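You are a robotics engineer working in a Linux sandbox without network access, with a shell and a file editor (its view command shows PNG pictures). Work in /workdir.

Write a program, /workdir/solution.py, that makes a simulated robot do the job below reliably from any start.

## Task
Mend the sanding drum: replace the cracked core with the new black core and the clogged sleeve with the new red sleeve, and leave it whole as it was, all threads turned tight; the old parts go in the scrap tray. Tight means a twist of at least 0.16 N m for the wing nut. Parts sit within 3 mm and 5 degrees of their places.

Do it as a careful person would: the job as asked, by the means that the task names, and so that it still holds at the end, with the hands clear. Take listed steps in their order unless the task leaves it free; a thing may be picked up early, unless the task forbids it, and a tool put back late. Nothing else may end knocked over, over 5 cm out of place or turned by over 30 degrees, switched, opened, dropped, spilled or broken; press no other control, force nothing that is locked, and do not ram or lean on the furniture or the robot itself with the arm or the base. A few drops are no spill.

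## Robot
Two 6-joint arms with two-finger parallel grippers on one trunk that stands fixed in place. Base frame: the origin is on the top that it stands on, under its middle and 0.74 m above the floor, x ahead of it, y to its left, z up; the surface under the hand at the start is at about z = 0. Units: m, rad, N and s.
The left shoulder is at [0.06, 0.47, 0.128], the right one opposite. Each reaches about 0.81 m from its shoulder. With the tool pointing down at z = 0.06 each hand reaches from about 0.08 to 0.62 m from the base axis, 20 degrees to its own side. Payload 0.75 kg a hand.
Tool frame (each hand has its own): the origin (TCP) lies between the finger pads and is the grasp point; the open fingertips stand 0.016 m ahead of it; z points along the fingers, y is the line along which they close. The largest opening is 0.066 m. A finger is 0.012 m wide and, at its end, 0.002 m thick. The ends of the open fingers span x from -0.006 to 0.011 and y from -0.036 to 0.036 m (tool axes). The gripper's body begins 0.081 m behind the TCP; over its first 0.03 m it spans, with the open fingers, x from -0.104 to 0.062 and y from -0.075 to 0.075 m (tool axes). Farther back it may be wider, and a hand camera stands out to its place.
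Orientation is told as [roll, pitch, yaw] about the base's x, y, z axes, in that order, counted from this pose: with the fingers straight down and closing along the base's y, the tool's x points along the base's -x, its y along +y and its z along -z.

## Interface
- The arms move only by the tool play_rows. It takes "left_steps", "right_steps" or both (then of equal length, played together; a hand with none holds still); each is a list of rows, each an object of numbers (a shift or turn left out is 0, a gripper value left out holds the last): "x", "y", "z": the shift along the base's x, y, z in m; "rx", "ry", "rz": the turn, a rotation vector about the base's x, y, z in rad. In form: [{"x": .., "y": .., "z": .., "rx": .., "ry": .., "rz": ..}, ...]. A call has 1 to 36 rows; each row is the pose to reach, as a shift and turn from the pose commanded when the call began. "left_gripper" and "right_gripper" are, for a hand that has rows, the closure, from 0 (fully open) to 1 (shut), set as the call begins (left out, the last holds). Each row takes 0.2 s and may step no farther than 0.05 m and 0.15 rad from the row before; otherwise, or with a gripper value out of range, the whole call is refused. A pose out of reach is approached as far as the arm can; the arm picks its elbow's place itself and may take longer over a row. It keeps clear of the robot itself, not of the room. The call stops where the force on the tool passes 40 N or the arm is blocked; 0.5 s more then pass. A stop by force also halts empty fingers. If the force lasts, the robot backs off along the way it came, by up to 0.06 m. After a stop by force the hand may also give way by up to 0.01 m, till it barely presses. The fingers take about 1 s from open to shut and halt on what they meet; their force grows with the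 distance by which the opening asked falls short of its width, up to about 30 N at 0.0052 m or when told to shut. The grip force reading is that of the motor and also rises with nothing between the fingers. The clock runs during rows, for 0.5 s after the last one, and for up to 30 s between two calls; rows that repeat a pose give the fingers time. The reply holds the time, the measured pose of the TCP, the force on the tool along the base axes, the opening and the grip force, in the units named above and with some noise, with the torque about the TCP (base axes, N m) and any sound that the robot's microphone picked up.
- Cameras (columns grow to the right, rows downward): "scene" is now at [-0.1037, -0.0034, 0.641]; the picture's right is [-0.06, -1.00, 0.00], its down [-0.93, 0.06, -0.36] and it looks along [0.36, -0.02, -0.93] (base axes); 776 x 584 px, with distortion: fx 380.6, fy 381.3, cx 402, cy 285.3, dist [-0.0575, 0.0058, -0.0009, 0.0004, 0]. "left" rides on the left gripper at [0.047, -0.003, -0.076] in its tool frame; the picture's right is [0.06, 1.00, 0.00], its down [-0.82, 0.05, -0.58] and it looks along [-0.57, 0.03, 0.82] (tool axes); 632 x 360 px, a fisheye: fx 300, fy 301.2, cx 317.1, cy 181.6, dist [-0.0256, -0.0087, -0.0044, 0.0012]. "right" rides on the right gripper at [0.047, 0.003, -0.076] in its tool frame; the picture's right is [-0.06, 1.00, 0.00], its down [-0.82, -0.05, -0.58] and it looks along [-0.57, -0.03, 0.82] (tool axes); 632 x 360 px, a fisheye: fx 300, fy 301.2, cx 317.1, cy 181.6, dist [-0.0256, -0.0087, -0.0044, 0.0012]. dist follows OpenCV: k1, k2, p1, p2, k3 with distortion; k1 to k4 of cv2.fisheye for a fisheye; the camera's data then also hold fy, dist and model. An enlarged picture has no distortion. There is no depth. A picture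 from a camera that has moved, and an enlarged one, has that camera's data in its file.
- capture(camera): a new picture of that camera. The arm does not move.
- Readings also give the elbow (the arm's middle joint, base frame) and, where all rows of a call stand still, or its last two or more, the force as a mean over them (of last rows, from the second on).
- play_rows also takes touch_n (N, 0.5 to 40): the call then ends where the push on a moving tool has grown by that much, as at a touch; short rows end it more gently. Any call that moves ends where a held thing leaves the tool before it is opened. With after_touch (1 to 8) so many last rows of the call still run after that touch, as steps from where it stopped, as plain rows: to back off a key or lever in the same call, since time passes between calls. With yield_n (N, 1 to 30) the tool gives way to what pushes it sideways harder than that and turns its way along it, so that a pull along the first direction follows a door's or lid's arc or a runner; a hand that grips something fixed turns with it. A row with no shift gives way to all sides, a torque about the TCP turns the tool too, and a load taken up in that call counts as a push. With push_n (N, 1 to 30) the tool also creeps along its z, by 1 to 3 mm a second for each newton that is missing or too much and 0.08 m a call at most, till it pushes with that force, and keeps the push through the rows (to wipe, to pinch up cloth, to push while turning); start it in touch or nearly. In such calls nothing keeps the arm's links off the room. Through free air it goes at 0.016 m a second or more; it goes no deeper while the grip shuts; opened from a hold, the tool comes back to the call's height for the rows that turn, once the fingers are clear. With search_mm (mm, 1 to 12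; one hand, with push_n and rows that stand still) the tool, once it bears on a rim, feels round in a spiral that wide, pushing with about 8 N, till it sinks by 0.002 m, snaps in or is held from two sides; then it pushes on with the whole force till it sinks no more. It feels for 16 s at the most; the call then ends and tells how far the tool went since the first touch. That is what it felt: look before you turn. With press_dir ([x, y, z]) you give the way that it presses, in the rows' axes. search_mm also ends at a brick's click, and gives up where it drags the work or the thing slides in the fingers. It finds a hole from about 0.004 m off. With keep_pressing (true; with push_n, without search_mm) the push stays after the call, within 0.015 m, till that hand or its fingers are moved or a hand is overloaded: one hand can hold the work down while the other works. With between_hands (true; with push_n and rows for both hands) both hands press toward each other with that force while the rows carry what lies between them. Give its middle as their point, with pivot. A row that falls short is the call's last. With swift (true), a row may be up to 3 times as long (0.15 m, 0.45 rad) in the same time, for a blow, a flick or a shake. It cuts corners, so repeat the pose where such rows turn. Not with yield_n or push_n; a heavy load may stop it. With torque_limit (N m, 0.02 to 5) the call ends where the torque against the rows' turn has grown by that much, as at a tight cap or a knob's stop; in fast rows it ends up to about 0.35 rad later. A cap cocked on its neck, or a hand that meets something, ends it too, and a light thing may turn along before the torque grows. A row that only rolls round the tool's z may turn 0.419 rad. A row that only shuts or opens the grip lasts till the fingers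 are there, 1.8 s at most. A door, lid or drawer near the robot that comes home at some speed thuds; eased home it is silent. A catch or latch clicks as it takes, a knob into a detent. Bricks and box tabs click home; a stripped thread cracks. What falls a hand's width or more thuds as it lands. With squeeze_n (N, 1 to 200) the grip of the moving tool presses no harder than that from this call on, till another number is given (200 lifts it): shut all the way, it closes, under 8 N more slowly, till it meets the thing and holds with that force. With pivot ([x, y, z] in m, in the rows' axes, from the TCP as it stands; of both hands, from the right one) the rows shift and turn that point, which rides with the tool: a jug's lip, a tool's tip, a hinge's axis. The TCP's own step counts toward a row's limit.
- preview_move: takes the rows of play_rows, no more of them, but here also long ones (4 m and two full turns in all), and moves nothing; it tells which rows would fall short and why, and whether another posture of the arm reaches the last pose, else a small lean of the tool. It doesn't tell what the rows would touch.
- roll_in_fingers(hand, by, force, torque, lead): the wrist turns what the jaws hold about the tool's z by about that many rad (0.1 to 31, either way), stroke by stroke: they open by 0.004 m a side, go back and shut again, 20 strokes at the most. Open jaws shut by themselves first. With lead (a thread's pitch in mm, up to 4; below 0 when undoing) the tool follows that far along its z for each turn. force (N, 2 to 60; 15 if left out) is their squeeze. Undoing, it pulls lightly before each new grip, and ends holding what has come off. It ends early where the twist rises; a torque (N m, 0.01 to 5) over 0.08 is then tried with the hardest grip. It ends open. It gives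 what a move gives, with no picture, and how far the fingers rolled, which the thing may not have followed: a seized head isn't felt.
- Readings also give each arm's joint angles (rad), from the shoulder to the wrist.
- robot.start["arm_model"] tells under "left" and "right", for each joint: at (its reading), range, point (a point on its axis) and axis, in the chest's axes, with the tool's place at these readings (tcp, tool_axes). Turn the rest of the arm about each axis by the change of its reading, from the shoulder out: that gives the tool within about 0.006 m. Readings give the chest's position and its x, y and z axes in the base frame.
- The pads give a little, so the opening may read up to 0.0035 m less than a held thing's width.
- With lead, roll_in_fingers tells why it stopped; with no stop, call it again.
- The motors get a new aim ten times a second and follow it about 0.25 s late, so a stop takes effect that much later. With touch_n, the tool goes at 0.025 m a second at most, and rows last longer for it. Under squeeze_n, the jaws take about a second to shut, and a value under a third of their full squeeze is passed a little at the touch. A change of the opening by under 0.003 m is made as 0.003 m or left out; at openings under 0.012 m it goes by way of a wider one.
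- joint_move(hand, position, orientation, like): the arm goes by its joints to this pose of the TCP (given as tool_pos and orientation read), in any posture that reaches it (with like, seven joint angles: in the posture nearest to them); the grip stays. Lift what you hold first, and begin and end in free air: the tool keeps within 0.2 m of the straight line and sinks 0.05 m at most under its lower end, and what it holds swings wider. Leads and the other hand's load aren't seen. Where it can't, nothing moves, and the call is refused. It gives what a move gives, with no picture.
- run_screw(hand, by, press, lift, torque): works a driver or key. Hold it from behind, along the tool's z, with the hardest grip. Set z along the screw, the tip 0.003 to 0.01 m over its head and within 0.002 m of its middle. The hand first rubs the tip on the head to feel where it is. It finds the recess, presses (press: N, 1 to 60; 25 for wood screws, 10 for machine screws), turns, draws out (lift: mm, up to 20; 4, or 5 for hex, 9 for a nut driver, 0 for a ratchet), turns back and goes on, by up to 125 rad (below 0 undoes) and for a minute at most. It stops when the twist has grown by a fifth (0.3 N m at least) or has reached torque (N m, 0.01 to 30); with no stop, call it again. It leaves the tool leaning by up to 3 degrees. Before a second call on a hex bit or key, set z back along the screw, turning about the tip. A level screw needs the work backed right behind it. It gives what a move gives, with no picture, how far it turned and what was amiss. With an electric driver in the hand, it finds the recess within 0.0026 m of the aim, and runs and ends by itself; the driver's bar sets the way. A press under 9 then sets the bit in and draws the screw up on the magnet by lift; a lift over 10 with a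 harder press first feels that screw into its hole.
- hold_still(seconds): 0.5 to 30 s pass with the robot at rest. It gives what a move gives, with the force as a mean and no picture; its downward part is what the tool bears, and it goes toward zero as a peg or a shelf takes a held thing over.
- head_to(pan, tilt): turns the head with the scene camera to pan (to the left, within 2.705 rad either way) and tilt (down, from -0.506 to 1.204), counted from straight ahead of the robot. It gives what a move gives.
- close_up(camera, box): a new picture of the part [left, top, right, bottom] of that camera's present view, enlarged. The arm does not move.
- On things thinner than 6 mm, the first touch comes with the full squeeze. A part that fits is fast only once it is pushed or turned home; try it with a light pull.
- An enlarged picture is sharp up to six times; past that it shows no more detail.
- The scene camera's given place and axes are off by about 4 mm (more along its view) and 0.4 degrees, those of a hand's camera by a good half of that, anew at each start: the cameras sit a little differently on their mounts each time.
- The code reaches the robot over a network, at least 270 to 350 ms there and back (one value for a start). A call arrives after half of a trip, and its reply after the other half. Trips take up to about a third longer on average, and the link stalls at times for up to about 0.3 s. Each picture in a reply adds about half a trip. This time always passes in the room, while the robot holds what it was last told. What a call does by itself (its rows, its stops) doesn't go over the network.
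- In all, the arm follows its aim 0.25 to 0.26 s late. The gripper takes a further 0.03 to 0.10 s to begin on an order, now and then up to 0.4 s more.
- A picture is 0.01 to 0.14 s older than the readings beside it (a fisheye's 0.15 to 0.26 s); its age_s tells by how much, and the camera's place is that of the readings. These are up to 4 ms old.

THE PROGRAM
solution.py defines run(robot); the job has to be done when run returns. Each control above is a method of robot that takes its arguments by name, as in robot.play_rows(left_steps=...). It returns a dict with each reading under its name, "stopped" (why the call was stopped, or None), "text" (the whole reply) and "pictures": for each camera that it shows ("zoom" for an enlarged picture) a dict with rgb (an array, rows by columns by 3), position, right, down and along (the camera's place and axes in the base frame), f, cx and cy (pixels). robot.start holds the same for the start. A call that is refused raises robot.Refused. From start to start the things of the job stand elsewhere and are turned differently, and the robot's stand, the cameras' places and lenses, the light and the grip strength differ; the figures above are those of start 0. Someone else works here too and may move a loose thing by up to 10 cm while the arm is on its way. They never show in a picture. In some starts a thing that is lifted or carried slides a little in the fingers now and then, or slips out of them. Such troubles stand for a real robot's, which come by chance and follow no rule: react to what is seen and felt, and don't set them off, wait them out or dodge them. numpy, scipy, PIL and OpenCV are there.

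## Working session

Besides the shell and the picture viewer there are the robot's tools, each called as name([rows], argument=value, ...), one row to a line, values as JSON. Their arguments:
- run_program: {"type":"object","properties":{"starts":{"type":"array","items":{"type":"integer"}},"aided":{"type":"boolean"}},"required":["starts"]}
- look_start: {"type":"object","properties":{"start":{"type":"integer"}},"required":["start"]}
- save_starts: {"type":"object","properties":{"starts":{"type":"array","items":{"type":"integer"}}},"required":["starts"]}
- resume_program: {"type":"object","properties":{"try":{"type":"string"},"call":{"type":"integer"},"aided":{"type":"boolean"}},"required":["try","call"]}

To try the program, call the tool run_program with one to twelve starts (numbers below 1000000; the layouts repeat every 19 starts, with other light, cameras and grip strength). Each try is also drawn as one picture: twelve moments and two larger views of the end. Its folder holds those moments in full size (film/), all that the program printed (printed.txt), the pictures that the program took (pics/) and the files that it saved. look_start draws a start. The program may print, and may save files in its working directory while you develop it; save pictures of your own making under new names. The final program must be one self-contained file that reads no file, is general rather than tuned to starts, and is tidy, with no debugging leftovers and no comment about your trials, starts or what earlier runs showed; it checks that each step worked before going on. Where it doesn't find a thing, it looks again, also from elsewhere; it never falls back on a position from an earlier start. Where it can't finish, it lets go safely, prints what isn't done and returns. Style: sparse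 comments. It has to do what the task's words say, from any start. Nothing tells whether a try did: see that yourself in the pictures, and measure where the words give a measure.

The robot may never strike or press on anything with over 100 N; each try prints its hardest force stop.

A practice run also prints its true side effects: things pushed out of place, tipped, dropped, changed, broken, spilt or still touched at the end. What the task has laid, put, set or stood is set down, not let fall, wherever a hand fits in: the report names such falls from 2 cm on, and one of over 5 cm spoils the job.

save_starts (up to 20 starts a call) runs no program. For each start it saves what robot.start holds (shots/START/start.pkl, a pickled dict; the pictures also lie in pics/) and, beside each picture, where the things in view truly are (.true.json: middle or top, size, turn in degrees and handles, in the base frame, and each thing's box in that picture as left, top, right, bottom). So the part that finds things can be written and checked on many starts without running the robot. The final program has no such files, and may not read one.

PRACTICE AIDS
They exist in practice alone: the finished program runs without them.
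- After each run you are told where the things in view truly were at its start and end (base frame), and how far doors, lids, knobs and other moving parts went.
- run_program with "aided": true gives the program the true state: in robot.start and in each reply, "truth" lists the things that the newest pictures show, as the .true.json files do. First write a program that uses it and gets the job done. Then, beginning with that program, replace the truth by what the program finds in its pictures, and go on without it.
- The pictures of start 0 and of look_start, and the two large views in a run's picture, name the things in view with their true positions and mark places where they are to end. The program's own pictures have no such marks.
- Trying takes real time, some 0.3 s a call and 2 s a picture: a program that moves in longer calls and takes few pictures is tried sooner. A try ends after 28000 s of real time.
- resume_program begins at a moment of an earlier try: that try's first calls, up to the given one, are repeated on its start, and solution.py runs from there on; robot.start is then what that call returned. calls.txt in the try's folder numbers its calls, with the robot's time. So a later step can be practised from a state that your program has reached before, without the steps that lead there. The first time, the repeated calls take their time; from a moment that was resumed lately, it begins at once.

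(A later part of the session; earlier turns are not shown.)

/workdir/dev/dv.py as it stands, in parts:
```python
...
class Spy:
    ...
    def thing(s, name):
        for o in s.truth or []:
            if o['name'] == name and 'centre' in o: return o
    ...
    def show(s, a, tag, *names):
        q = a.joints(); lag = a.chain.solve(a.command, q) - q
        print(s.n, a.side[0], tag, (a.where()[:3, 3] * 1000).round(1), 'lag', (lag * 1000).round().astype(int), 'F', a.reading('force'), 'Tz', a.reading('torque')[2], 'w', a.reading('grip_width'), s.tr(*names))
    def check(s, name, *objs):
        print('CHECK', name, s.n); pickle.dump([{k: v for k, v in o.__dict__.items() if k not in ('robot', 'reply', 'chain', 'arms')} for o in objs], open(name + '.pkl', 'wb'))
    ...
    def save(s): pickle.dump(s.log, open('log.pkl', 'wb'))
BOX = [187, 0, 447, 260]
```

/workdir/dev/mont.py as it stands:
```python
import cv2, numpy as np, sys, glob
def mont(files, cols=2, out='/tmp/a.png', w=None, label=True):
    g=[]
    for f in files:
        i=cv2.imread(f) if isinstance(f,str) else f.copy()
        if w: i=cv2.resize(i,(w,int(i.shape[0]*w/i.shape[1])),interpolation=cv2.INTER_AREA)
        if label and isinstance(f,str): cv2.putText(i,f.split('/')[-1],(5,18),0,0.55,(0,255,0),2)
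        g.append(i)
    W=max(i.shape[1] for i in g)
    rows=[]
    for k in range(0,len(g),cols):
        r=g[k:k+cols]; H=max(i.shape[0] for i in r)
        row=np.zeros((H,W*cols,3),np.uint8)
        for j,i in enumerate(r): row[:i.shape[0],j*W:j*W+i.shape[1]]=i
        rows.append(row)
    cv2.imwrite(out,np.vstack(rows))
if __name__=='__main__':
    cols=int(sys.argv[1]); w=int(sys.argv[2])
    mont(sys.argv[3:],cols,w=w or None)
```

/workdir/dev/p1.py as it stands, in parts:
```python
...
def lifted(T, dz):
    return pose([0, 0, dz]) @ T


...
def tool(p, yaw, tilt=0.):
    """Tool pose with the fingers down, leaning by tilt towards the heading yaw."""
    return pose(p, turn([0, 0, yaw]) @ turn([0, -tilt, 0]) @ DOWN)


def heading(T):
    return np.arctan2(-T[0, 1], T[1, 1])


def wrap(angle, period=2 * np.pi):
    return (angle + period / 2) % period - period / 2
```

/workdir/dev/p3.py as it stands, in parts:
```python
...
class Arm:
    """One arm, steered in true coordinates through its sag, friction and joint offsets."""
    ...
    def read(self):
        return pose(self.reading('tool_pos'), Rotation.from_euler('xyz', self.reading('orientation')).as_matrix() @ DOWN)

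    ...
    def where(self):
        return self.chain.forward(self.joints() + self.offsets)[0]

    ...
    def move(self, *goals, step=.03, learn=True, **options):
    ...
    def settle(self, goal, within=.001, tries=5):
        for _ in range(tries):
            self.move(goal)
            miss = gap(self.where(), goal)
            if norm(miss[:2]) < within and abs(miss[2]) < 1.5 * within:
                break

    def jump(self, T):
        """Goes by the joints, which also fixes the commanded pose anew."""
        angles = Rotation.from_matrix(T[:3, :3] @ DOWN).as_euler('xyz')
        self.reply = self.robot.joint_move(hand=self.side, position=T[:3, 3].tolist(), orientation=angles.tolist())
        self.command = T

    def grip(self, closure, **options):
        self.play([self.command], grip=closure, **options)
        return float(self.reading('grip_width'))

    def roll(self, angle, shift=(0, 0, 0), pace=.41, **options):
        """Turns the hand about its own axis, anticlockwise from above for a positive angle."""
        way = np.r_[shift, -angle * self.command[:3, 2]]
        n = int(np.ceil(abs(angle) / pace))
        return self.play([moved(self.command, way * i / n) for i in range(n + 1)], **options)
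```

```bash
cd /workdir/dev; cat > e11.py <<'EOF'
def run(robot):
    b = Spy(robot); a = Arm(b, 'right')
    a.offsets = np.array([-0.0086, 0.0124, -0.0062, -0.0077, 0.0278, -0.0706])
    at = lambda x, y, z, yaw=0, tilt=0: tool([x, y, z], yaw, tilt)
    zoom = lambda a: b.close_up(camera=a.side, box=BOX)
    a.command = lifted(a.read(), .012); a.move(lifted(a.where(), .035), step=.01); a.jump(lifted(a.read(), .01)); a.bias *= 0
    a.move(at(.2, -.01, .21, 1.4)); b.show(a, 'up', 'wing nut')
    h = a.where()[2, 3] - b.thing('wing nut')['centre'][2] + .0125
    for d in [(.002, 0), (0, .002), (0, 0)]:
        a.move(at(.2 + d[0], -.01 + d[1], .154 + h + .016, 1.4)); a.move(at(.2 + d[0], -.01 + d[1], .154 + h + .005, 1.4), step=.005); b.show(a, 'over %s' % (d,), 'wing nut')
        a.move(at(.2 + d[0], -.01 + d[1], .154 + h - .007, 1.4), step=.003, learn=False); b.show(a, '   in', 'wing nut')
    a.move(at(.2, -.01, .154 + h - .013, 1.4), step=.003, learn=False); b.show(a, '   in', 'wing nut'); zoom(a)
    a.grip(.08); b.show(a, 'open', 'wing nut')
    z = .145 + .024
    for k in range(16):
        y = 1.4 + wrap(np.radians(b.thing('wing nut')['yaw'] + 90) - 1.4, np.pi)
        a.settle(at(.2, -.01, z, y), .0015, 2)
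        stop = a.roll(-np.pi, [0, 0, -.00075], pace=.41 if k < 9 else .2, grip=1, squeeze_n=20, torque_limit=.15); z -= .00075
        b.show(a, 'turn %d yaw %.2f' % (k, heading(a.where())), 'wing nut')
        if stop: print(stop); break
        a.roll(np.pi, grip=.08)
    b.check('snug', a)
    for k in range(8):
        a.roll(-.04); b.show(a, 'yaw %.2f' % heading(a.where()), 'wing nut')
    b.save()
EOF
cat p1.py p3.py dv.py e11.py > ../solution.py
```

```text
(no output)
```

resume_program(try="runs/009_start0", call=67, aided=true)

```text
start 0: the program ran to its end; ended at 279 s after 65 calls; force stops 0; side effects: drum nut is still touched; picture: runs/015_start0/film.png
truly, at the start (base frame, m): guide wheel middle [0.2, -0.01, 0.068], turned -90.0 degrees; black core middle [0.18, 0.303, 0.025], turned 166.0 degrees; red sleeve middle [0.007, 0.253, 0.025], turned -158.0 degrees; clamp washer middle [0.2, -0.01, 0.13], turned -90.0 degrees; wing nut middle [0.2, -0.01, 0.149], turned -90.0 degrees; cracked core middle [0.2, -0.01, 0.099], turned -90.0 degrees; clogged sleeve middle [0.2, -0.01, 0.099], turned -90.0 degrees; scrap tray top [0.161, -0.278, 0.004], turned -99.0 degrees; oil can middle [0.53, 0.52, 0.093], turned -60.0 degrees; scrap tray middle [0.161, -0.278, 0.018], turned -99.0 degrees
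truly, at the end (base frame, m): guide wheel middle [0.2, -0.01, 0.068], turned -90.0 degrees; black core middle [0.18, 0.303, 0.025], turned 166.0 degrees; red sleeve middle [0.007, 0.253, 0.025], turned -158.0 degrees; clamp washer middle [0.2, -0.01, 0.13], turned -90.0 degrees; wing nut middle [0.2, -0.01, 0.149], turned -15.0 degrees; cracked core middle [0.2, -0.01, 0.099], turned -90.0 degrees; clogged sleeve middle [0.2, -0.01, 0.099], turned -90.0 degrees; scrap tray top [0.161, -0.278, 0.004], turned -99.0 degrees; leaflet middle [0.416, -0.065, 0.133], turned -84.0 degrees; scrap tray middle [0.161, -0.278, 0.018], turned -99.0 degrees; oil can middle [0.53, 0.52, 0.093], turned -60.0 degrees
55] y-6.0 t0
31 r turn 4 yaw -1.62 [200.2  -9.2 164.3] lag [ 3 -7 -4 -2  2 96] F [-0.2  1.8  5.2] Tz 0.06 w 0.0476 wing nut [200 -10 154] y175.0 t0
34 r turn 5 yaw -1.61 [200.2  -9.8 165.2] lag [ 11 -33 -12  -3  -2  98] F [ 0.3  2.2 -2. ] Tz 0.03 w 0.0476 wing nut [200 -10 153] y-5.0 t0
37 r turn 6 yaw -1.62 [200.2  -8.7 162.6] lag [  5 -12  -2  -5  -1  97] F [2.3 7.8 8.4] Tz 0.04 w 0.0476 wing nut [200 -10 152] y176.0 t0
40 r turn 7 yaw -1.60 [200.1  -8.5 165.6] lag [  4 -28  -9  -3  13  94] F [ 0.2  6.  -3.8] Tz 0.06 w 0.0476 wing nut [200 -10 152] y-3.0 t0
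43 r turn 8 yaw -1.61 [200.3  -9.9 161.3] lag [  9  -7 -10  -2  -5  97] F [-2.2 -7.9  2.2] Tz 0.03 w 0.0476 wing nut [200 -10 151] y177.0 t0
47 r turn 9 yaw -1.60 [200.1  -9.1 163.3] lag [ 11 -30  -9  -5   7 100] F [ 2.4  6.2 -2.5] Tz 0.05 w 0.0476 wing nut [200 -10 150] y-3.0 t0
50 r turn 10 yaw -1.61 [200.1  -9.1 156.8] lag [  6 -10  -7  -5   6  92] F [0.6 5.8 4. ] Tz 0.08 w 0.0458 wing nut [200 -10 149] y178.0 t0
54 r turn 11 yaw -1.58 [200.3  -8.4 159.9] lag [  4 -13  -1  -5  -5 116] F [2.1 7.6 9.3] Tz 0.21 w 0.0476 wing nut [200 -10 149] y0.0 t0
   STOP 57 stopped in row 3 (right hand): the torque grew by the amount asked; the commanded pose is now the measured one
57 r turn 12 yaw 1.52 [199.9 -10.7 159.2] lag [0 0 0 0 0 0] F [-0.2 -1.8  0.2] Tz -0.3 w 0.0476 wing nut [200 -10 149] y-4.0 t0
stopped in row 3 (right hand): the torque grew by the amount asked; the commanded pose is now the measured one
CHECK snug 57
58 r yaw 1.52 [199.9 -10.7 159.2] lag [ 0  0  0  0  0 40] F [1.4 3.9 5.7] Tz 0.08 w 0.0476 wing nut [200 -10 149] y-4.0 t0
59 r yaw 1.51 [199.9 -10.7 159.1] lag [ 0  0  0  0  0 69] F [3.7 8.4 6. ] Tz 0.31 w 0.0476 wing nut [200 -10 149] y-4.0 t0
60 r yaw 1.47 [199.8 -10.7 159.1] lag [ 0  0  0  0  0 72] F [-0.2 -3.7 -1.1] Tz 0.31 w 0.0476 wing nut [200 -10 149] y-7.0 t0
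61 r yaw 1.43 [199.8 -10.8 159.1] lag [-1  1 -1  1  1 68] F [-2.4 -8.9  0.1] Tz 0.35 w 0.0476 wing nut [200 -10 149] y-9.0 t0
62 r yaw 1.39 [199.9 -10.4 159. ] lag [-3 -1  0  6  1 68] F [1.2 2.5 3.1] Tz 0.36 w 0.0476 wing nut [200 -10 149] y-10.0 t0
63 r yaw 1.36 [199.9 -10.4 159. ] lag [-3 -1  0  6  1 73] F [-0.3 -4.6 -0.2] Tz 0.31 w 0.0476 wing nut [200 -10 149] y-12.0 t0
64 r yaw 1.32 [199.8 -10.4 159. ] lag [-3 -1  0  5  1 73] F [-0.1 -2.7  0.1] Tz 0.35 w 0.0476 wing nut [200 -10 149] y-14.0 t0
65 r yaw 1.28 [199.7 -10.9 159. ] lag [-3 -1  1  6 -2 75] F [-2.3 -5.2  0.4] Tz 0.4 w 0.0476 wing nut [200 -10 149] y-15.0 t0
```

```bash
cd /workdir; head -12 runs/015_start0/printed.txt | cut -c1-170
```

```text
3 r up [200.9 -10.7 208.2] lag [  2  -7 -11  -2  -2   5] F [ -3.2 -12.   -5.1] Tz 0.01 w 0.0476 wing nut [201 -11 197] y-13.0 t2
5 r over (0.002, 0) [202.2  -8.9 181.3] lag [ -2 -23  -1   3  -1  -3] F [2.9 9.  2. ] Tz 0.01 w 0.0476 wing nut [202  -9 170] y-13.0 t1
6 r    in [202.4  -9.1 176.8] lag [  0 -12   7   1  -4  -3] F [ 1.9  8.9 10.2] Tz -0.03 w 0.0476 wing nut [202  -9 166] y-13.0 t3
8 r over (0, 0.002) [199.8  -8.  184.2] lag [  0 -37   5   0 -10  -1] F [ 5.1 14.7  2.7] Tz -0.03 w 0.0476 wing nut [199  -9 173] y-13.0 t3
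9 r    in [200.2  -8.2 170.7] lag [ -1 -21   2   4  -8   3] F [1.9 6.9 3.4] Tz -0.02 w 0.0476 wing nut [200  -9 159] y-13.0 t6
11 r over (0, 0) [200.5 -10.5 181.5] lag [  1   2 -14   2   7   0] F [1.2 0.7 3.2] Tz 0.01 w 0.0476 wing nut [200 -11 170] y-13.0 t3
12 r    in [200.   -9.6 170.8] lag [ 0 -3 -3  0 -3  1] F [-0.4 -0.2  1.8] Tz 0.0 w 0.0476 wing nut [200 -10 159] y-13.0 t2
13 r    in [200.1  -9.6 168.7] lag [  0 -10  -2  -1  -2   0] F [2.5 7.4 8.2] Tz 0.01 w 0.0476 wing nut [200 -10 158] y-13.0 t0
15 r open [199.6 -10.3 167.7] lag [ 0 -9 -8  0  0 -1] F [1.7 5.1 2.7] Tz 0.0 w 0.0606 wing nut [200 -10 158] y-13.0 t0
17 r turn 0 yaw -1.71 [200.1  -9.8 168.4] lag [  1  -7 -10  -6  -6  96] F [-0.6  1.4  8.6] Tz 0.02 w 0.0476 wing nut [200 -10 157] y172.0 t0
21 r turn 1 yaw -1.63 [200.1  -9.3 167.1] lag [  6 -22  -4   0  -2  96] F [ 3.  10.   2.7] Tz 0.05 w 0.0476 wing nut [200 -10 156] y-7.0 t0
24 r turn 2 yaw -1.64 [200.3  -8.3 166.6] lag [  3 -31  -6  -5  11  90] F [ 5.4 17.6  1.8] Tz 0.08 w 0.0476 wing nut [200 -10 155] y173.0 t0
```

```bash
cd /workdir; ls runs/006_start0/pics runs/005_start0/pics runs/004_start0/pics runs/003_start0/pics| grep png | tr '\n' ' '; python3 - <<'EOF'
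import cv2, numpy as np
a=cv2.imread('/workdir/runs/010_start0/pics/098_zoom.png')[300:520,100:520]
b=cv2.imread('/workdir/runs/010_start0/pics/103_zoom.png')[240:380,190:430]
c=cv2.imread('/workdir/runs/010_start0/pics/105_zoom.png')[240:500,0:420]
d=cv2.imread('/workdir/runs/013_start0/pics/167_zoom.png')[110:440,170:480]
f=lambda i,w: cv2.resize(i,(w,int(i.shape[0]*w/i.shape[1])),interpolation=cv2.INTER_CUBIC)
import sys; sys.path.insert(0,'dev')
from mont import mont
mont([f(a,760),f(b,760),f(c,760),f(d,600)],2)
EOF
```

```text
000_left.png 000_right.png 000_scene.png 007_right.png 012_right.png 017_right.png 018_scene.png 019_zoom.png 020_zoom.png 000_left.png 000_right.png 000_scene.png 000_left.png 000_right.png 000_scene.png 010_zoom.png 017_zoom.png 024_zoom.png 031_zoom.png 039_zoom.png 046_zoom.png 053_zoom.png 060_zoom.png 068_zoom.png 075_zoom.png 082_zoom.png 089_zoom.png 093_zoom.png 096_zoom.png 100_zoom.png 104_zoom.png 107_zoom.png 111_zoom.png 114_zoom.png 118_zoom.png 121_zoom.png 125_zoom.png 130_zoom.png 133_zoom.png 137_zoom.png 000_left.png 000_right.png 000_scene.png 004_zoom.png 008_zoom.png 009_zoom.png 012_zoom.png 025_zoom.png 051_zoom.png 053_zoom.png 
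```

View /tmp/a.png

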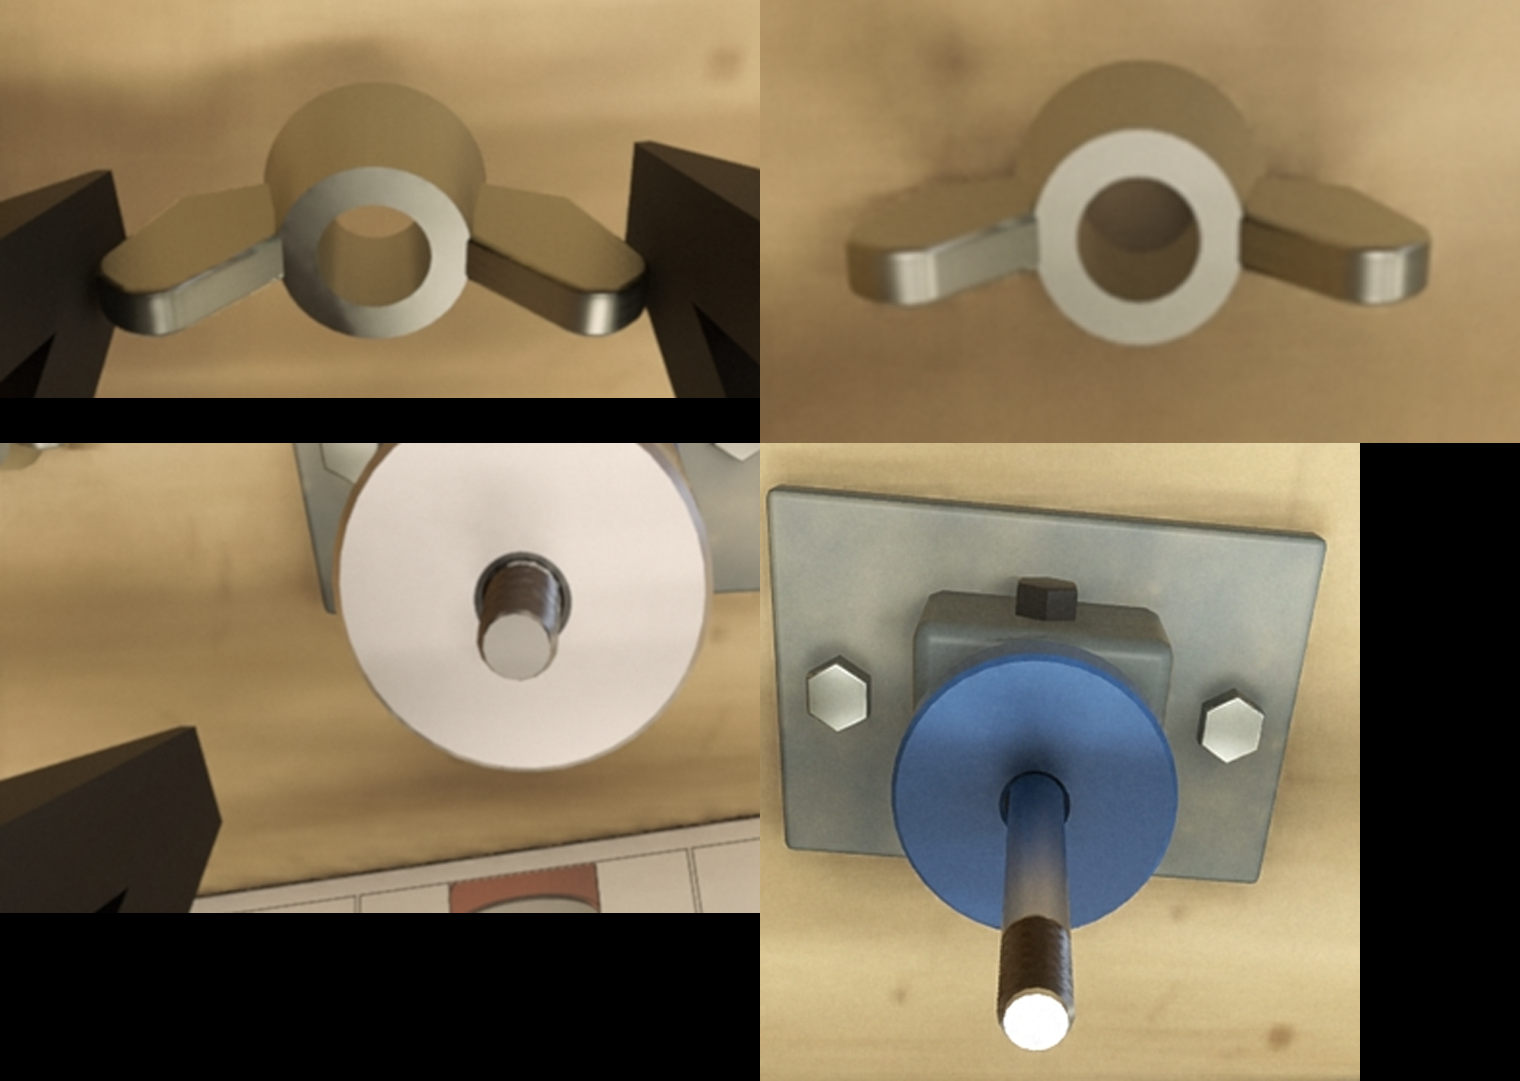

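```bash
cd /workdir/dev; ls; cat p1.py p3.py dv.py
```

```text
a2.pkl
a2.py
a3.py
a4.py
a5.py
ctl0.py
ctl1.py
dv.py
e1.py
e10.py
e11.py
e2.py
e3.py
e4.py
e5.py
e6.py
e7.py
e8.py
e9.py
fit0.py
kin0.py
lib0.py
mont.py
p1.py
p3.py
plot.py
truth.py
vis0.py
import re

import cv2
import numpy as np
from scipy.spatial.transform import Rotation

inv, norm = np.linalg.inv, np.linalg.norm
DOWN = np.diag([-1., 1., -1.])


class Trouble(Exception):
    """A step did not work and cannot be mended."""


def turn(vector):
    return Rotation.from_rotvec(vector).as_matrix()


def turn_vector(R):
    return Rotation.from_matrix(R).as_rotvec()


def unit(v):
    return v / (norm(v, axis=-1, keepdims=True) + 1e-12)


def pose(p, R=None):
    T = np.eye(4)
    T[:3, 3] = p
    T[:3, :3] = np.eye(3) if R is None else R
    return T


def upright(x, y, z=0., yaw=0.):
    return pose([x, y, z], turn([0, 0, yaw]))


def lifted(T, dz):
    return pose([0, 0, dz]) @ T


def apply(T, points):
    return np.asarray(points) @ T[:3, :3].T + T[:3, 3]


def gap(A, B):
    """Shift and turn that lead from pose A to pose B."""
    return np.r_[B[:3, 3] - A[:3, 3], turn_vector(B[:3, :3] @ A[:3, :3].T)]


def moved(T, step):
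    return pose(T[:3, 3] + step[:3], turn(step[3:]) @ T[:3, :3])


def between(A, B, step, angle):
    g = gap(A, B)
    n = max(1, int(np.ceil(max(norm(g[:3]) / step, norm(g[3:]) / angle))))
    return [moved(A, g * i / n) for i in range(1, n + 1)]


def tool(p, yaw, tilt=0.):
    """Tool pose with the fingers down, leaning by tilt towards the heading yaw."""
    return pose(p, turn([0, 0, yaw]) @ turn([0, -tilt, 0]) @ DOWN)


def heading(T):
    return np.arctan2(-T[0, 1], T[1, 1])


def wrap(angle, period=2 * np.pi):
    return (angle + period / 2) % period - period / 2


class Chain:
    """Kinematics of one arm."""

    def __init__(self, start, side):
        model = start['arm_model'][side]
        chest = pose(start['chest position'], np.array(start['chest axes']).T)
        self.used = [i for i, a in enumerate(model['axis']) if norm(a) > .5]
        self.zero = np.array(model['at'])[self.used]
        self.limits = np.array(model['range'])[self.used]
        self.points = apply(chest, model['point'])[self.used]
        self.axes = unit(np.array(model['axis'])[self.used] @ chest[:3, :3].T)
        self.tip = chest @ pose(model['tcp'], Rotation.from_matrix(np.array(model['tool_axes']).T).as_matrix())

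    def forward(self, q):
        T, axes, points = np.eye(4), [], []
        for E, a, p in zip(turn(self.axes * (q - self.zero)[:, None]), self.axes, self.points):
            axes.append(T[:3, :3] @ a)
            points.append(apply(T, p))
            T = T @ pose(p - E @ p, E)
        T = T @ self.tip
        return T, np.vstack([np.cross(axes, T[:3, 3] - points).T, np.array(axes).T])

    def solve(self, T, q):
        q = np.array(q, float)
        for _ in range(30):
            now, J = self.forward(q)
            e = gap(now, T)
            if abs(e).max() < 1e-5:
                break
            d = np.linalg.solve(J.T @ J + 1e-5 * np.eye(6), J.T @ e)
            q += d * min(1, .4 / abs(d).max())
        return q


class Arm:
    """One arm, steered in true coordinates through its sag, friction and joint offsets."""

    def __init__(self, robot, side):
        self.robot, self.side, self.reply = robot, side, robot.start
        self.chain = Chain(robot.start, side)
        self.command = self.read()
        self.offsets = np.zeros(6)
        self.bias = np.zeros((2, 6))

    def reading(self, name):
        return np.array(self.reply[f'{self.side}_{name}'])

    def read(self):
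        return pose(self.reading('tool_pos'), Rotation.from_euler('xyz', self.reading('orientation')).as_matrix() @ DOWN)

    def joints(self):
        return self.chain.solve(self.read(), self.reading('joint angles')[self.chain.used])

    def where(self):
        return self.chain.forward(self.joints() + self.offsets)[0]

    def trail(self, q, sense):
        """How far each joint's command has to lead it when it turns in this sense."""
        lever = self.chain.forward(q)[1][2]
        forth = np.array([.0025, -.002, -.0015, .003, .003 + .07 * lever[4], .003]) + self.bias[0]
        back = np.array([-.0025, .07 * lever[1], -.013, -.003, -.003 + .07 * lever[4], -.003]) + self.bias[1]
        return (forth + back) / 2 + sense * (forth - back) / 2

    def play(self, poses, grip=None, **options):
        """Sends the poses as rows; returns why the robot stopped, if it did."""
        if grip is not None:
            options[f'{self.side}_gripper'] = float(grip)
        for i in range(0, len(poses), 36):
            part = poses[i:i + 36]
            rows = [dict(zip(('x', 'y', 'z', 'rx', 'ry', 'rz'), map(float, gap(self.command, T)))) for T in part]
            self.reply = self.robot.play_rows(**{f'{self.side}_steps': rows}, **options)
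            stop = self.reply['stopped']
            if stop:
                self.command = self.command_after(stop, [self.command] + part)
                return stop
            self.command = part[-1]
        return None

    def command_after(self, stop, poses):
        row = re.search(r'row (\d+)', stop)
        if not row or 'line' not in stop:
            return self.read()
        last, way = poses[min(int(row[1]), len(poses) - 1)], unit(gap(poses[1], poses[-1])[:3])
        return pose(way * (way @ gap(last, self.read())[:3])) @ last

    def move(self, *goals, step=.03, learn=True, **options):
        here, q = self.where(), self.joints() + self.offsets
        poses, sense = [self.command], np.zeros(6)
        for goal in goals:
            for T in between(here, goal, step, .12):
                q, before = self.chain.solve(T, q), q
                sense = np.sign(q - before) * (abs(q - before) > .001)
                aim = self.chain.forward(q - self.offsets + self.trail(q, sense))[0]
                poses += between(poses[-1], aim, .049, .148)
            here = goal
        stop = self.play(poses[1:] + poses[-1:], **options)
        if learn and not stop:
            miss = np.clip(q - self.offsets - self.joints(), -.015, .015) * (sense != 0)
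            self.bias += miss * (.375 + .125 * np.outer([1, -1], sense))
        return stop

    def settle(self, goal, within=.001, tries=5):
        for _ in range(tries):
            self.move(goal)
            miss = gap(self.where(), goal)
            if norm(miss[:2]) < within and abs(miss[2]) < 1.5 * within:
                break

    def jump(self, T):
        """Goes by the joints, which also fixes the commanded pose anew."""
        angles = Rotation.from_matrix(T[:3, :3] @ DOWN).as_euler('xyz')
        self.reply = self.robot.joint_move(hand=self.side, position=T[:3, 3].tolist(), orientation=angles.tolist())
        self.command = T

    def grip(self, closure, **options):
        self.play([self.command], grip=closure, **options)
        return float(self.reading('grip_width'))

    def roll(self, angle, shift=(0, 0, 0), pace=.41, **options):
        """Turns the hand about its own axis, anticlockwise from above for a positive angle."""
        way = np.r_[shift, -angle * self.command[:3, 2]]
        n = int(np.ceil(abs(angle) / pace))
        return self.play([moved(self.command, way * i / n) for i in range(n + 1)], **options)


import pickle, time, os
np.set_printoptions(precision=4, suppress=True, linewidth=220)
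class Spy:
    def __init__(s, robot): s.r = robot; s.start = robot.start; s.Refused = robot.Refused; s.n = 0; s.log = []; s.truth = robot.start.get('truth')
    def __getattr__(s, name):
        def f(**kw):
            r = getattr(s.r, name)(**kw); s.n += 1
            if 'truth' in r: s.truth = r['truth']
            if r.get('stopped'): print('   STOP', s.n, r['stopped'][:150])
            if 'sound' in r: print('   SOUND', r['sound'])
            s.log.append((s.n, name, kw, {k: v for k, v in r.items() if k not in ('pictures', 'text')})); return r
        return f
    def thing(s, name):
        for o in s.truth or []:
            if o['name'] == name and 'centre' in o: return o
    def tr(s, *names): return ' | '.join('%s %s y%s t%s' % (n, (np.array(o['centre']) * 1000).round().astype(int), o['yaw'], o['tilt']) for n in names for o in [s.thing(n)] if o)
    def show(s, a, tag, *names):
        q = a.joints(); lag = a.chain.solve(a.command, q) - q
        print(s.n, a.side[0], tag, (a.where()[:3, 3] * 1000).round(1), 'lag', (lag * 1000).round().astype(int), 'F', a.reading('force'), 'Tz', a.reading('torque')[2], 'w', a.reading('grip_width'), s.tr(*names))
    def check(s, name, *objs):
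        print('CHECK', name, s.n); pickle.dump([{k: v for k, v in o.__dict__.items() if k not in ('robot', 'reply', 'chain', 'arms')} for o in objs], open(name + '.pkl', 'wb'))
    def restore(s, path, *objs):
        for o, d in zip(objs, pickle.load(open('/workdir/runs/' + path + '.pkl', 'rb'))): o.__dict__.update(d)
    def save(s): pickle.dump(s.log, open('log.pkl', 'wb'))
BOX = [187, 0, 447, 260]
```

```bash
cd /workdir/dev; cat fit0.py vis0.py mont.py truth.py; cat e11.py; ls ../runs ../shots; ls ../shots/0/pics
```

```text
import numpy as np, cv2
from scipy.spatial.transform import Rotation as Rot
def ex(v): return Rot.from_rotvec(v).as_matrix()
def rv(R): return Rot.from_matrix(R).as_rotvec()
def unit(v): return v / (np.linalg.norm(v, axis=-1, keepdims=True) + 1e-12)
def pose(R, p):
    T = np.eye(4); T[:3, :3] = R; T[:3, 3] = p; return T
def app(T, P): return np.asarray(P) @ T[:3, :3].T + T[:3, 3]
inv = np.linalg.inv
def Rz(a): return ex([0, 0, a])
class Shot:
    def __init__(s, pic):
        s.rgb = pic['rgb']; s.h, s.w = s.rgb.shape[:2]
        s.T = pose(Rot.from_matrix(np.array([pic['right'], pic['down'], pic['along']]).T).as_matrix(), pic['position'])
        s.f = np.array([pic['f'], pic.get('fy', pic['f'])]); s.c = np.array([pic['cx'], pic['cy']])
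        s.model = pic.get('model'); s.dist = np.array(pic.get('dist', []), float)
        s.img = cv2.GaussianBlur(s.rgb.astype(np.float32), (0, 0), 0.7)
        L = np.log(cv2.GaussianBlur(s.img, (0, 0), 0.8) + 12)
        lum = L.mean(2)
        s.cues = np.dstack([(L[..., 2] - L[..., 0]) * 4, -lum * 1.5, lum * 4, (L[..., 0] - L[..., 1]) * 3])
    def project(s, P):
        Q = (np.asarray(P) - s.T[:3, 3]) @ s.T[:3, :3]
        z = np.maximum(Q[..., 2:], 1e-4); x = Q[..., :2] / z
        if s.model == 'fisheye':
            r = np.linalg.norm(Q[..., :2], axis=-1, keepdims=True) + 1e-12; t = np.arctan2(r, Q[..., 2:])
            x = Q[..., :2] / r * t * (1 + sum(k * t ** (2 * i + 2) for i, k in enumerate(s.dist)))
        elif s.model:
            k1, k2, p1, p2, k3 = s.dist; r2 = np.minimum((x ** 2).sum(-1, keepdims=True), 3); u, v = x[..., :1], x[..., 1:]
            x = x * (1 + r2 * (k1 + r2 * (k2 + r2 * k3))) + np.concatenate([2 * p1 * u * v + p2 * (r2 + 2 * u * u), p1 * (r2 + 2 * v * v) + 2 * p2 * u * v], -1)
        return x * s.f + s.c
    def inside(s, U, m=4): return (U[..., 0] > m) & (U[..., 0] < s.w - 1 - m) & (U[..., 1] > m) & (U[..., 1] < s.h - 1 - m)
def sample(img, U):
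    U = U.astype(np.float32); sh = U.shape[:-1]; U = U.reshape(sh[0], -1, 2)
    return cv2.remap(img, U, None, cv2.INTER_LINEAR, borderMode=cv2.BORDER_REPLICATE).reshape(*sh, -1)
COOL, DARK, BRIGHT, RED, ANY = range(5)
def ring(r, z, n=72):
    a = (np.arange(n) + .5) * 2 * np.pi / n
    return np.c_[r * np.cos(a), r * np.sin(a), np.full(n, z)], np.c_[-np.sin(a), np.cos(a), np.zeros(n)]
def line(a, b, n):
    a, b = np.array(a, float), np.array(b, float)
    return a + np.outer((np.arange(n) + .5) / n, b - a), np.tile(unit(b - a), (n, 1))
def hits(P, eye, r, z0, z1):
    """Which sight lines from P to the eye pass through an upright cylinder."""
    d = eye - P; dz = np.where(np.abs(d[:, 2]) < 1e-9, 1e-9, d[:, 2])
    t0, t1 = np.sort([(z0 - P[:, 2]) / dz, (z1 - P[:, 2]) / dz], 0).clip(0, 1)
    t = (-(P[:, :2] * d[:, :2]).sum(1) / ((d[:, :2] ** 2).sum(1) + 1e-12)).clip(t0, t1)
    return (t1 > t0) & (np.linalg.norm(P[:, :2] + t[:, None] * d[:, :2], axis=1) < r)
def facing(P, eye):
    return (unit(P[:, :2]) * unit(eye - P)[:, :2]).sum(1)
def pack(edges):
    return [np.concatenate(x) for x in zip(*[(P[k], T[k], np.full(k.sum(), c), np.full(k.sum(), g)) for g, ((P, T), c, k) in enumerate(edges)])]
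def measure(shot, U, N, cue, span):
    t = np.arange(-span - 4, span + 4.01, .5); Tn = N[:, ::-1] * [1, -1]
    G = U[:, None] + t[:, None] * N[:, None]
    prof = sum(sample(shot.img, G + k * Tn[:, None]) for k in (-1.5, 0, 1.5)) / 3
    C = sample(shot.cues, G)[np.arange(len(U)), :, np.minimum(cue, 3)]
    mag = np.linalg.norm(prof[:, 2:] - prof[:, :-2], axis=2)[:, 6:-6]
    step = (C[:, :-16] + C[:, 3:-13] - C[:, 13:-3] - C[:, 16:]) / 2
    ev = np.where(cue[:, None] == ANY, 1, step.clip(0, 1))
    m = mag[:, 1:-1]; t = t[8:-8]
    score = np.sqrt(m) * ev * ((m >= mag[:, :-2]) & (m >= mag[:, 2:])) * np.exp(-(t / span) ** 2)
    k = score.argmax(1); i = np.arange(len(U)); a, b, c = mag[i, k], mag[i, k + 1], mag[i, k + 2]
    return t[k] + .25 * (a - c) / np.minimum(a - 2 * b + c, -1e-6), (score[i, k] > 0) & (ev[i, k] > .15) & (b > 3)
def outline(shot, model, T, hidden=None):
    P, D, cue, grp = pack(model(app(inv(T), shot.T[:3, 3])))
    P = app(T, P); U = shot.project(P); d = unit(shot.project(P + 1e-4 * D @ T[:3, :3].T) - U)
    k = shot.inside(U)
    if hidden is not None: k &= ~hidden(P)
    return P[k], U[k], (d[:, ::-1] * [-1, 1])[k], cue[k], grp[k]
def fit(shot, model, T, sigma, spans=(10, 6, 4, 3, 2, 2), hidden=None, prior=None):
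    T0 = T if prior is None else prior; W = 1 / np.array(sigma) ** 2
    for span in spans:
        P, U, N, cue, grp = outline(shot, model, T, hidden)
        if len(P) < 12: return T, 0., None
        t, ok = measure(shot, U, N, cue, span)
        dP = [np.tile(e, (len(P), 1)) for e in np.eye(3)] + [np.cross(e, P - T[:3, 3]) for e in np.eye(3)]
        J = np.array([((shot.project(P + 1e-5 * d) - U) * N).sum(1) / 1e-5 for d in dP]).T
        x0 = np.r_[T0[:3, 3] - T[:3, 3], rv(T0[:3, :3] @ T[:3, :3].T)]; x = np.zeros(6)
        for c in np.geomspace(span, max(.5, span / 4), 5):
            w = ok / (1 + ((t - J @ x) / c) ** 2) ** 2 / 4
            x = np.linalg.solve((J.T * w) @ J + np.diag(W), (J.T * w) @ t + W * x0)
        T = pose(ex(x[3:]) @ T[:3, :3], T[:3, 3] + x[:3])
    res = t - J @ x; good = ok & (np.abs(res) < 1.2)
    return T, good.mean(), (U + (J @ x)[:, None] * N, N, res, ok, grp)
def seek(shot, model, T, reach, scales=(1,), yaws=(0,), hidden=None, best=1):
    out = []; eye = shot.T[:3, 3]; st = max(2., reach / 20); g = np.arange(-reach, reach + 1, st)
    S = np.stack(np.meshgrid(g, g), -1).reshape(-1, 2); cues = cv2.GaussianBlur(shot.cues, (0, 0), st * .4)
    for sc in scales:
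        for a in yaws:
            T1 = pose(T[:3, :3] @ Rz(a), eye + (T[:3, 3] - eye) * sc)
            P, U, N, cue, _ = outline(shot, model, T1, hidden); k = slice(None, None, max(1, len(P) // 80))
            P, U, N, cue = P[k], U[k], N[k], cue[k]
            if len(P) < 8: continue
            G = U[:, None] + S; d = (N * (st + 1))[:, None]
            D = (sample(cues, G - d) - sample(cues, G + d))[np.arange(len(U)), :, np.minimum(cue, 3)]
            v = np.where(cue[:, None] == ANY, np.abs(D), D).clip(-.2, .7).mean(0); i = v.argmax()
            c = P.mean(0); u = shot.project(c); B = shot.T[:3, :2].T
            B = B - np.outer(B @ unit(c - eye), unit(c - eye))
            m = np.linalg.solve(((shot.project(c + 1e-4 * B) - u) / 1e-4).T, S[i]) @ B
            out.append((v[i], pose(T1[:3, :3], T1[:3, 3] + m)))
    return [t for _, t in sorted(out, key=lambda o: -o[0])[:best]]
def draw(shot, infos, k=2):
    im = cv2.resize(shot.rgb[:, :, ::-1], None, fx=k, fy=k, interpolation=cv2.INTER_CUBIC)
    for info in infos:
        if info is None: continue
        U, N, res, ok, grp = info
        for u, n, r, o in zip(U, N, res, ok):
            cv2.circle(im, tuple(np.round(((u + .5) * k - .5) * 16).astype(int)), 20, (0, 255, 0) if o and abs(r) < 1.2 else (0, 0, 255), -1, cv2.LINE_AA, 4)
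    return im
def plate(eye, top=.136):
    E = []
    for n, a, b in (((1, 0), .04, .06), ((0, 1), .06, .04), ((-1, 0), .04, .06), ((0, -1), .06, .04)):
        n = np.array([*n, 0.]); t = np.array([-n[1], n[0], 0]); rho = .001
        c = n * (a - rho) + [0, 0, rho if eye @ n > a else .008 - rho]
        o = unit(np.cross(t, eye - c)); c = c + rho * o
        P, T = line(c - t * (b - .004), c + t * (b - .004), int(b * 600))
        E.append(((P, T), COOL, ~hits(P, eye, .0285, .06, top + .002) & ~hits(P, eye, .034, .008, .048)))
    return E
def drum(eye):
    E = plate(eye)
    P, T = ring(.02425, .136); E.append(((P, T), BRIGHT, np.ones(len(P), bool)))
    P, T = ring(.0265, .0628); E.append(((P, T), COOL, facing(P, eye) > .05))
    return E
import numpy as np, cv2, json
from scipy.spatial.transform import Rotation as Rot
np.set_printoptions(precision=4, suppress=True, linewidth=200)
def load(path):
    d=json.load(open(path.replace('.png','.json')))
    d['rgb']=cv2.imread(path)[:,:,::-1].copy()
    return d
def camR(d):
    R=np.array([d['right'],d['down'],d['along']]).T
    u,s,v=np.linalg.svd(R); return u@v
def ray(d,u,v):
    return camR(d)@np.array([(u-d['cx'])/d['f'],(v-d['cy'])/d['f'],1])
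def onz(d,u,v,z):
    r=ray(d,u,v); p=np.array(d['position']); return p+r*(z-p[2])/r[2]
def crop(path,box,k,out='/tmp/a.png',grid=20):
    i=cv2.imread(path)[box[1]:box[3],box[0]:box[2]]
    i=cv2.resize(i,None,fx=k,fy=k,interpolation=cv2.INTER_CUBIC)
    for x in range((box[0]//grid+1)*grid,box[2],grid):
        X=int((x-box[0]+.5)*k); cv2.line(i,(X,0),(X,8),(0,0,255),1); cv2.putText(i,str(x),(X-12,20),0,0.35,(0,0,255),1)
    for y in range((box[1]//grid+1)*grid,box[3],grid):
        Y=int((y-box[1]+.5)*k); cv2.line(i,(0,Y),(8,Y),(0,0,255),1); cv2.putText(i,str(y),(10,Y+4),0,0.35,(0,0,255),1)
    cv2.imwrite(out,i)
import cv2, numpy as np, sys, glob
def mont(files, cols=2, out='/tmp/a.png', w=None, label=True):
    g=[]
    for f in files:
        i=cv2.imread(f) if isinstance(f,str) else f.copy()
        if w: i=cv2.resize(i,(w,int(i.shape[0]*w/i.shape[1])),interpolation=cv2.INTER_AREA)
        if label and isinstance(f,str): cv2.putText(i,f.split('/')[-1],(5,18),0,0.55,(0,255,0),2)
        g.append(i)
    W=max(i.shape[1] for i in g)
    rows=[]
    for k in range(0,len(g),cols):
        r=g[k:k+cols]; H=max(i.shape[0] for i in r)
        row=np.zeros((H,W*cols,3),np.uint8)
        for j,i in enumerate(r): row[:i.shape[0],j*W:j*W+i.shape[1]]=i
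        rows.append(row)
    cv2.imwrite(out,np.vstack(rows))
if __name__=='__main__':
    cols=int(sys.argv[1]); w=int(sys.argv[2])
    mont(sys.argv[3:],cols,w=w or None)
import json, glob
def things(s):
    out={}
    for f in sorted(glob.glob(f'/workdir/shots/{s}/pics/*.true.json')):
        j=json.load(open(f))
        for o in (j['things'] if isinstance(j,dict) else j):
            if 'centre' in o or 'middle' in o: out[o['name']]=o
    return out
def run(robot):
    b = Spy(robot); a = Arm(b, 'right')
    a.offsets = np.array([-0.0086, 0.0124, -0.0062, -0.0077, 0.0278, -0.0706])
    at = lambda x, y, z, yaw=0, tilt=0: tool([x, y, z], yaw, tilt)
    zoom = lambda a: b.close_up(camera=a.side, box=BOX)
    a.command = lifted(a.read(), .012); a.move(lifted(a.where(), .035), step=.01); a.jump(lifted(a.read(), .01)); a.bias *= 0
    a.move(at(.2, -.01, .21, 1.4)); b.show(a, 'up', 'wing nut')
    h = a.where()[2, 3] - b.thing('wing nut')['centre'][2] + .0125
    for d in [(.002, 0), (0, .002), (0, 0)]:
        a.move(at(.2 + d[0], -.01 + d[1], .154 + h + .016, 1.4)); a.move(at(.2 + d[0], -.01 + d[1], .154 + h + .005, 1.4), step=.005); b.show(a, 'over %s' % (d,), 'wing nut')
        a.move(at(.2 + d[0], -.01 + d[1], .154 + h - .007, 1.4), step=.003, learn=False); b.show(a, '   in', 'wing nut')
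    a.move(at(.2, -.01, .154 + h - .013, 1.4), step=.003, learn=False); b.show(a, '   in', 'wing nut'); zoom(a)
    a.grip(.08); b.show(a, 'open', 'wing nut')
    z = .145 + .024
    for k in range(16):
        y = 1.4 + wrap(np.radians(b.thing('wing nut')['yaw'] + 90) - 1.4, np.pi)
        a.settle(at(.2, -.01, z, y), .0015, 2)
        stop = a.roll(-np.pi, [0, 0, -.00075], pace=.41 if k < 9 else .2, grip=1, squeeze_n=20, torque_limit=.15); z -= .00075
        b.show(a, 'turn %d yaw %.2f' % (k, heading(a.where())), 'wing nut')
        if stop: print(stop); break
        a.roll(np.pi, grip=.08)
    b.check('snug', a)
    for k in range(8):
        a.roll(-.04); b.show(a, 'yaw %.2f' % heading(a.where()), 'wing nut')
    b.save()
../runs:
002_start0
003_start0
004_start0
005_start0
006_start0
007_start0
008_start0
009_start0
010_start0
011_start0
011_start1
011_start18
012_start0
012_start10
012_start18
012_start20
012_start37
012_start7
013_start0
014_start0
015_start0

../shots:
0
1
10
11
12
13
14
15
16
17
18
2
3
4
5
6
7
8
9
000_left.json
000_left.png
000_left.true.json
000_right.json
000_right.png
000_right.true.json
000_scene.json
000_scene.png
000_scene.true.json
```

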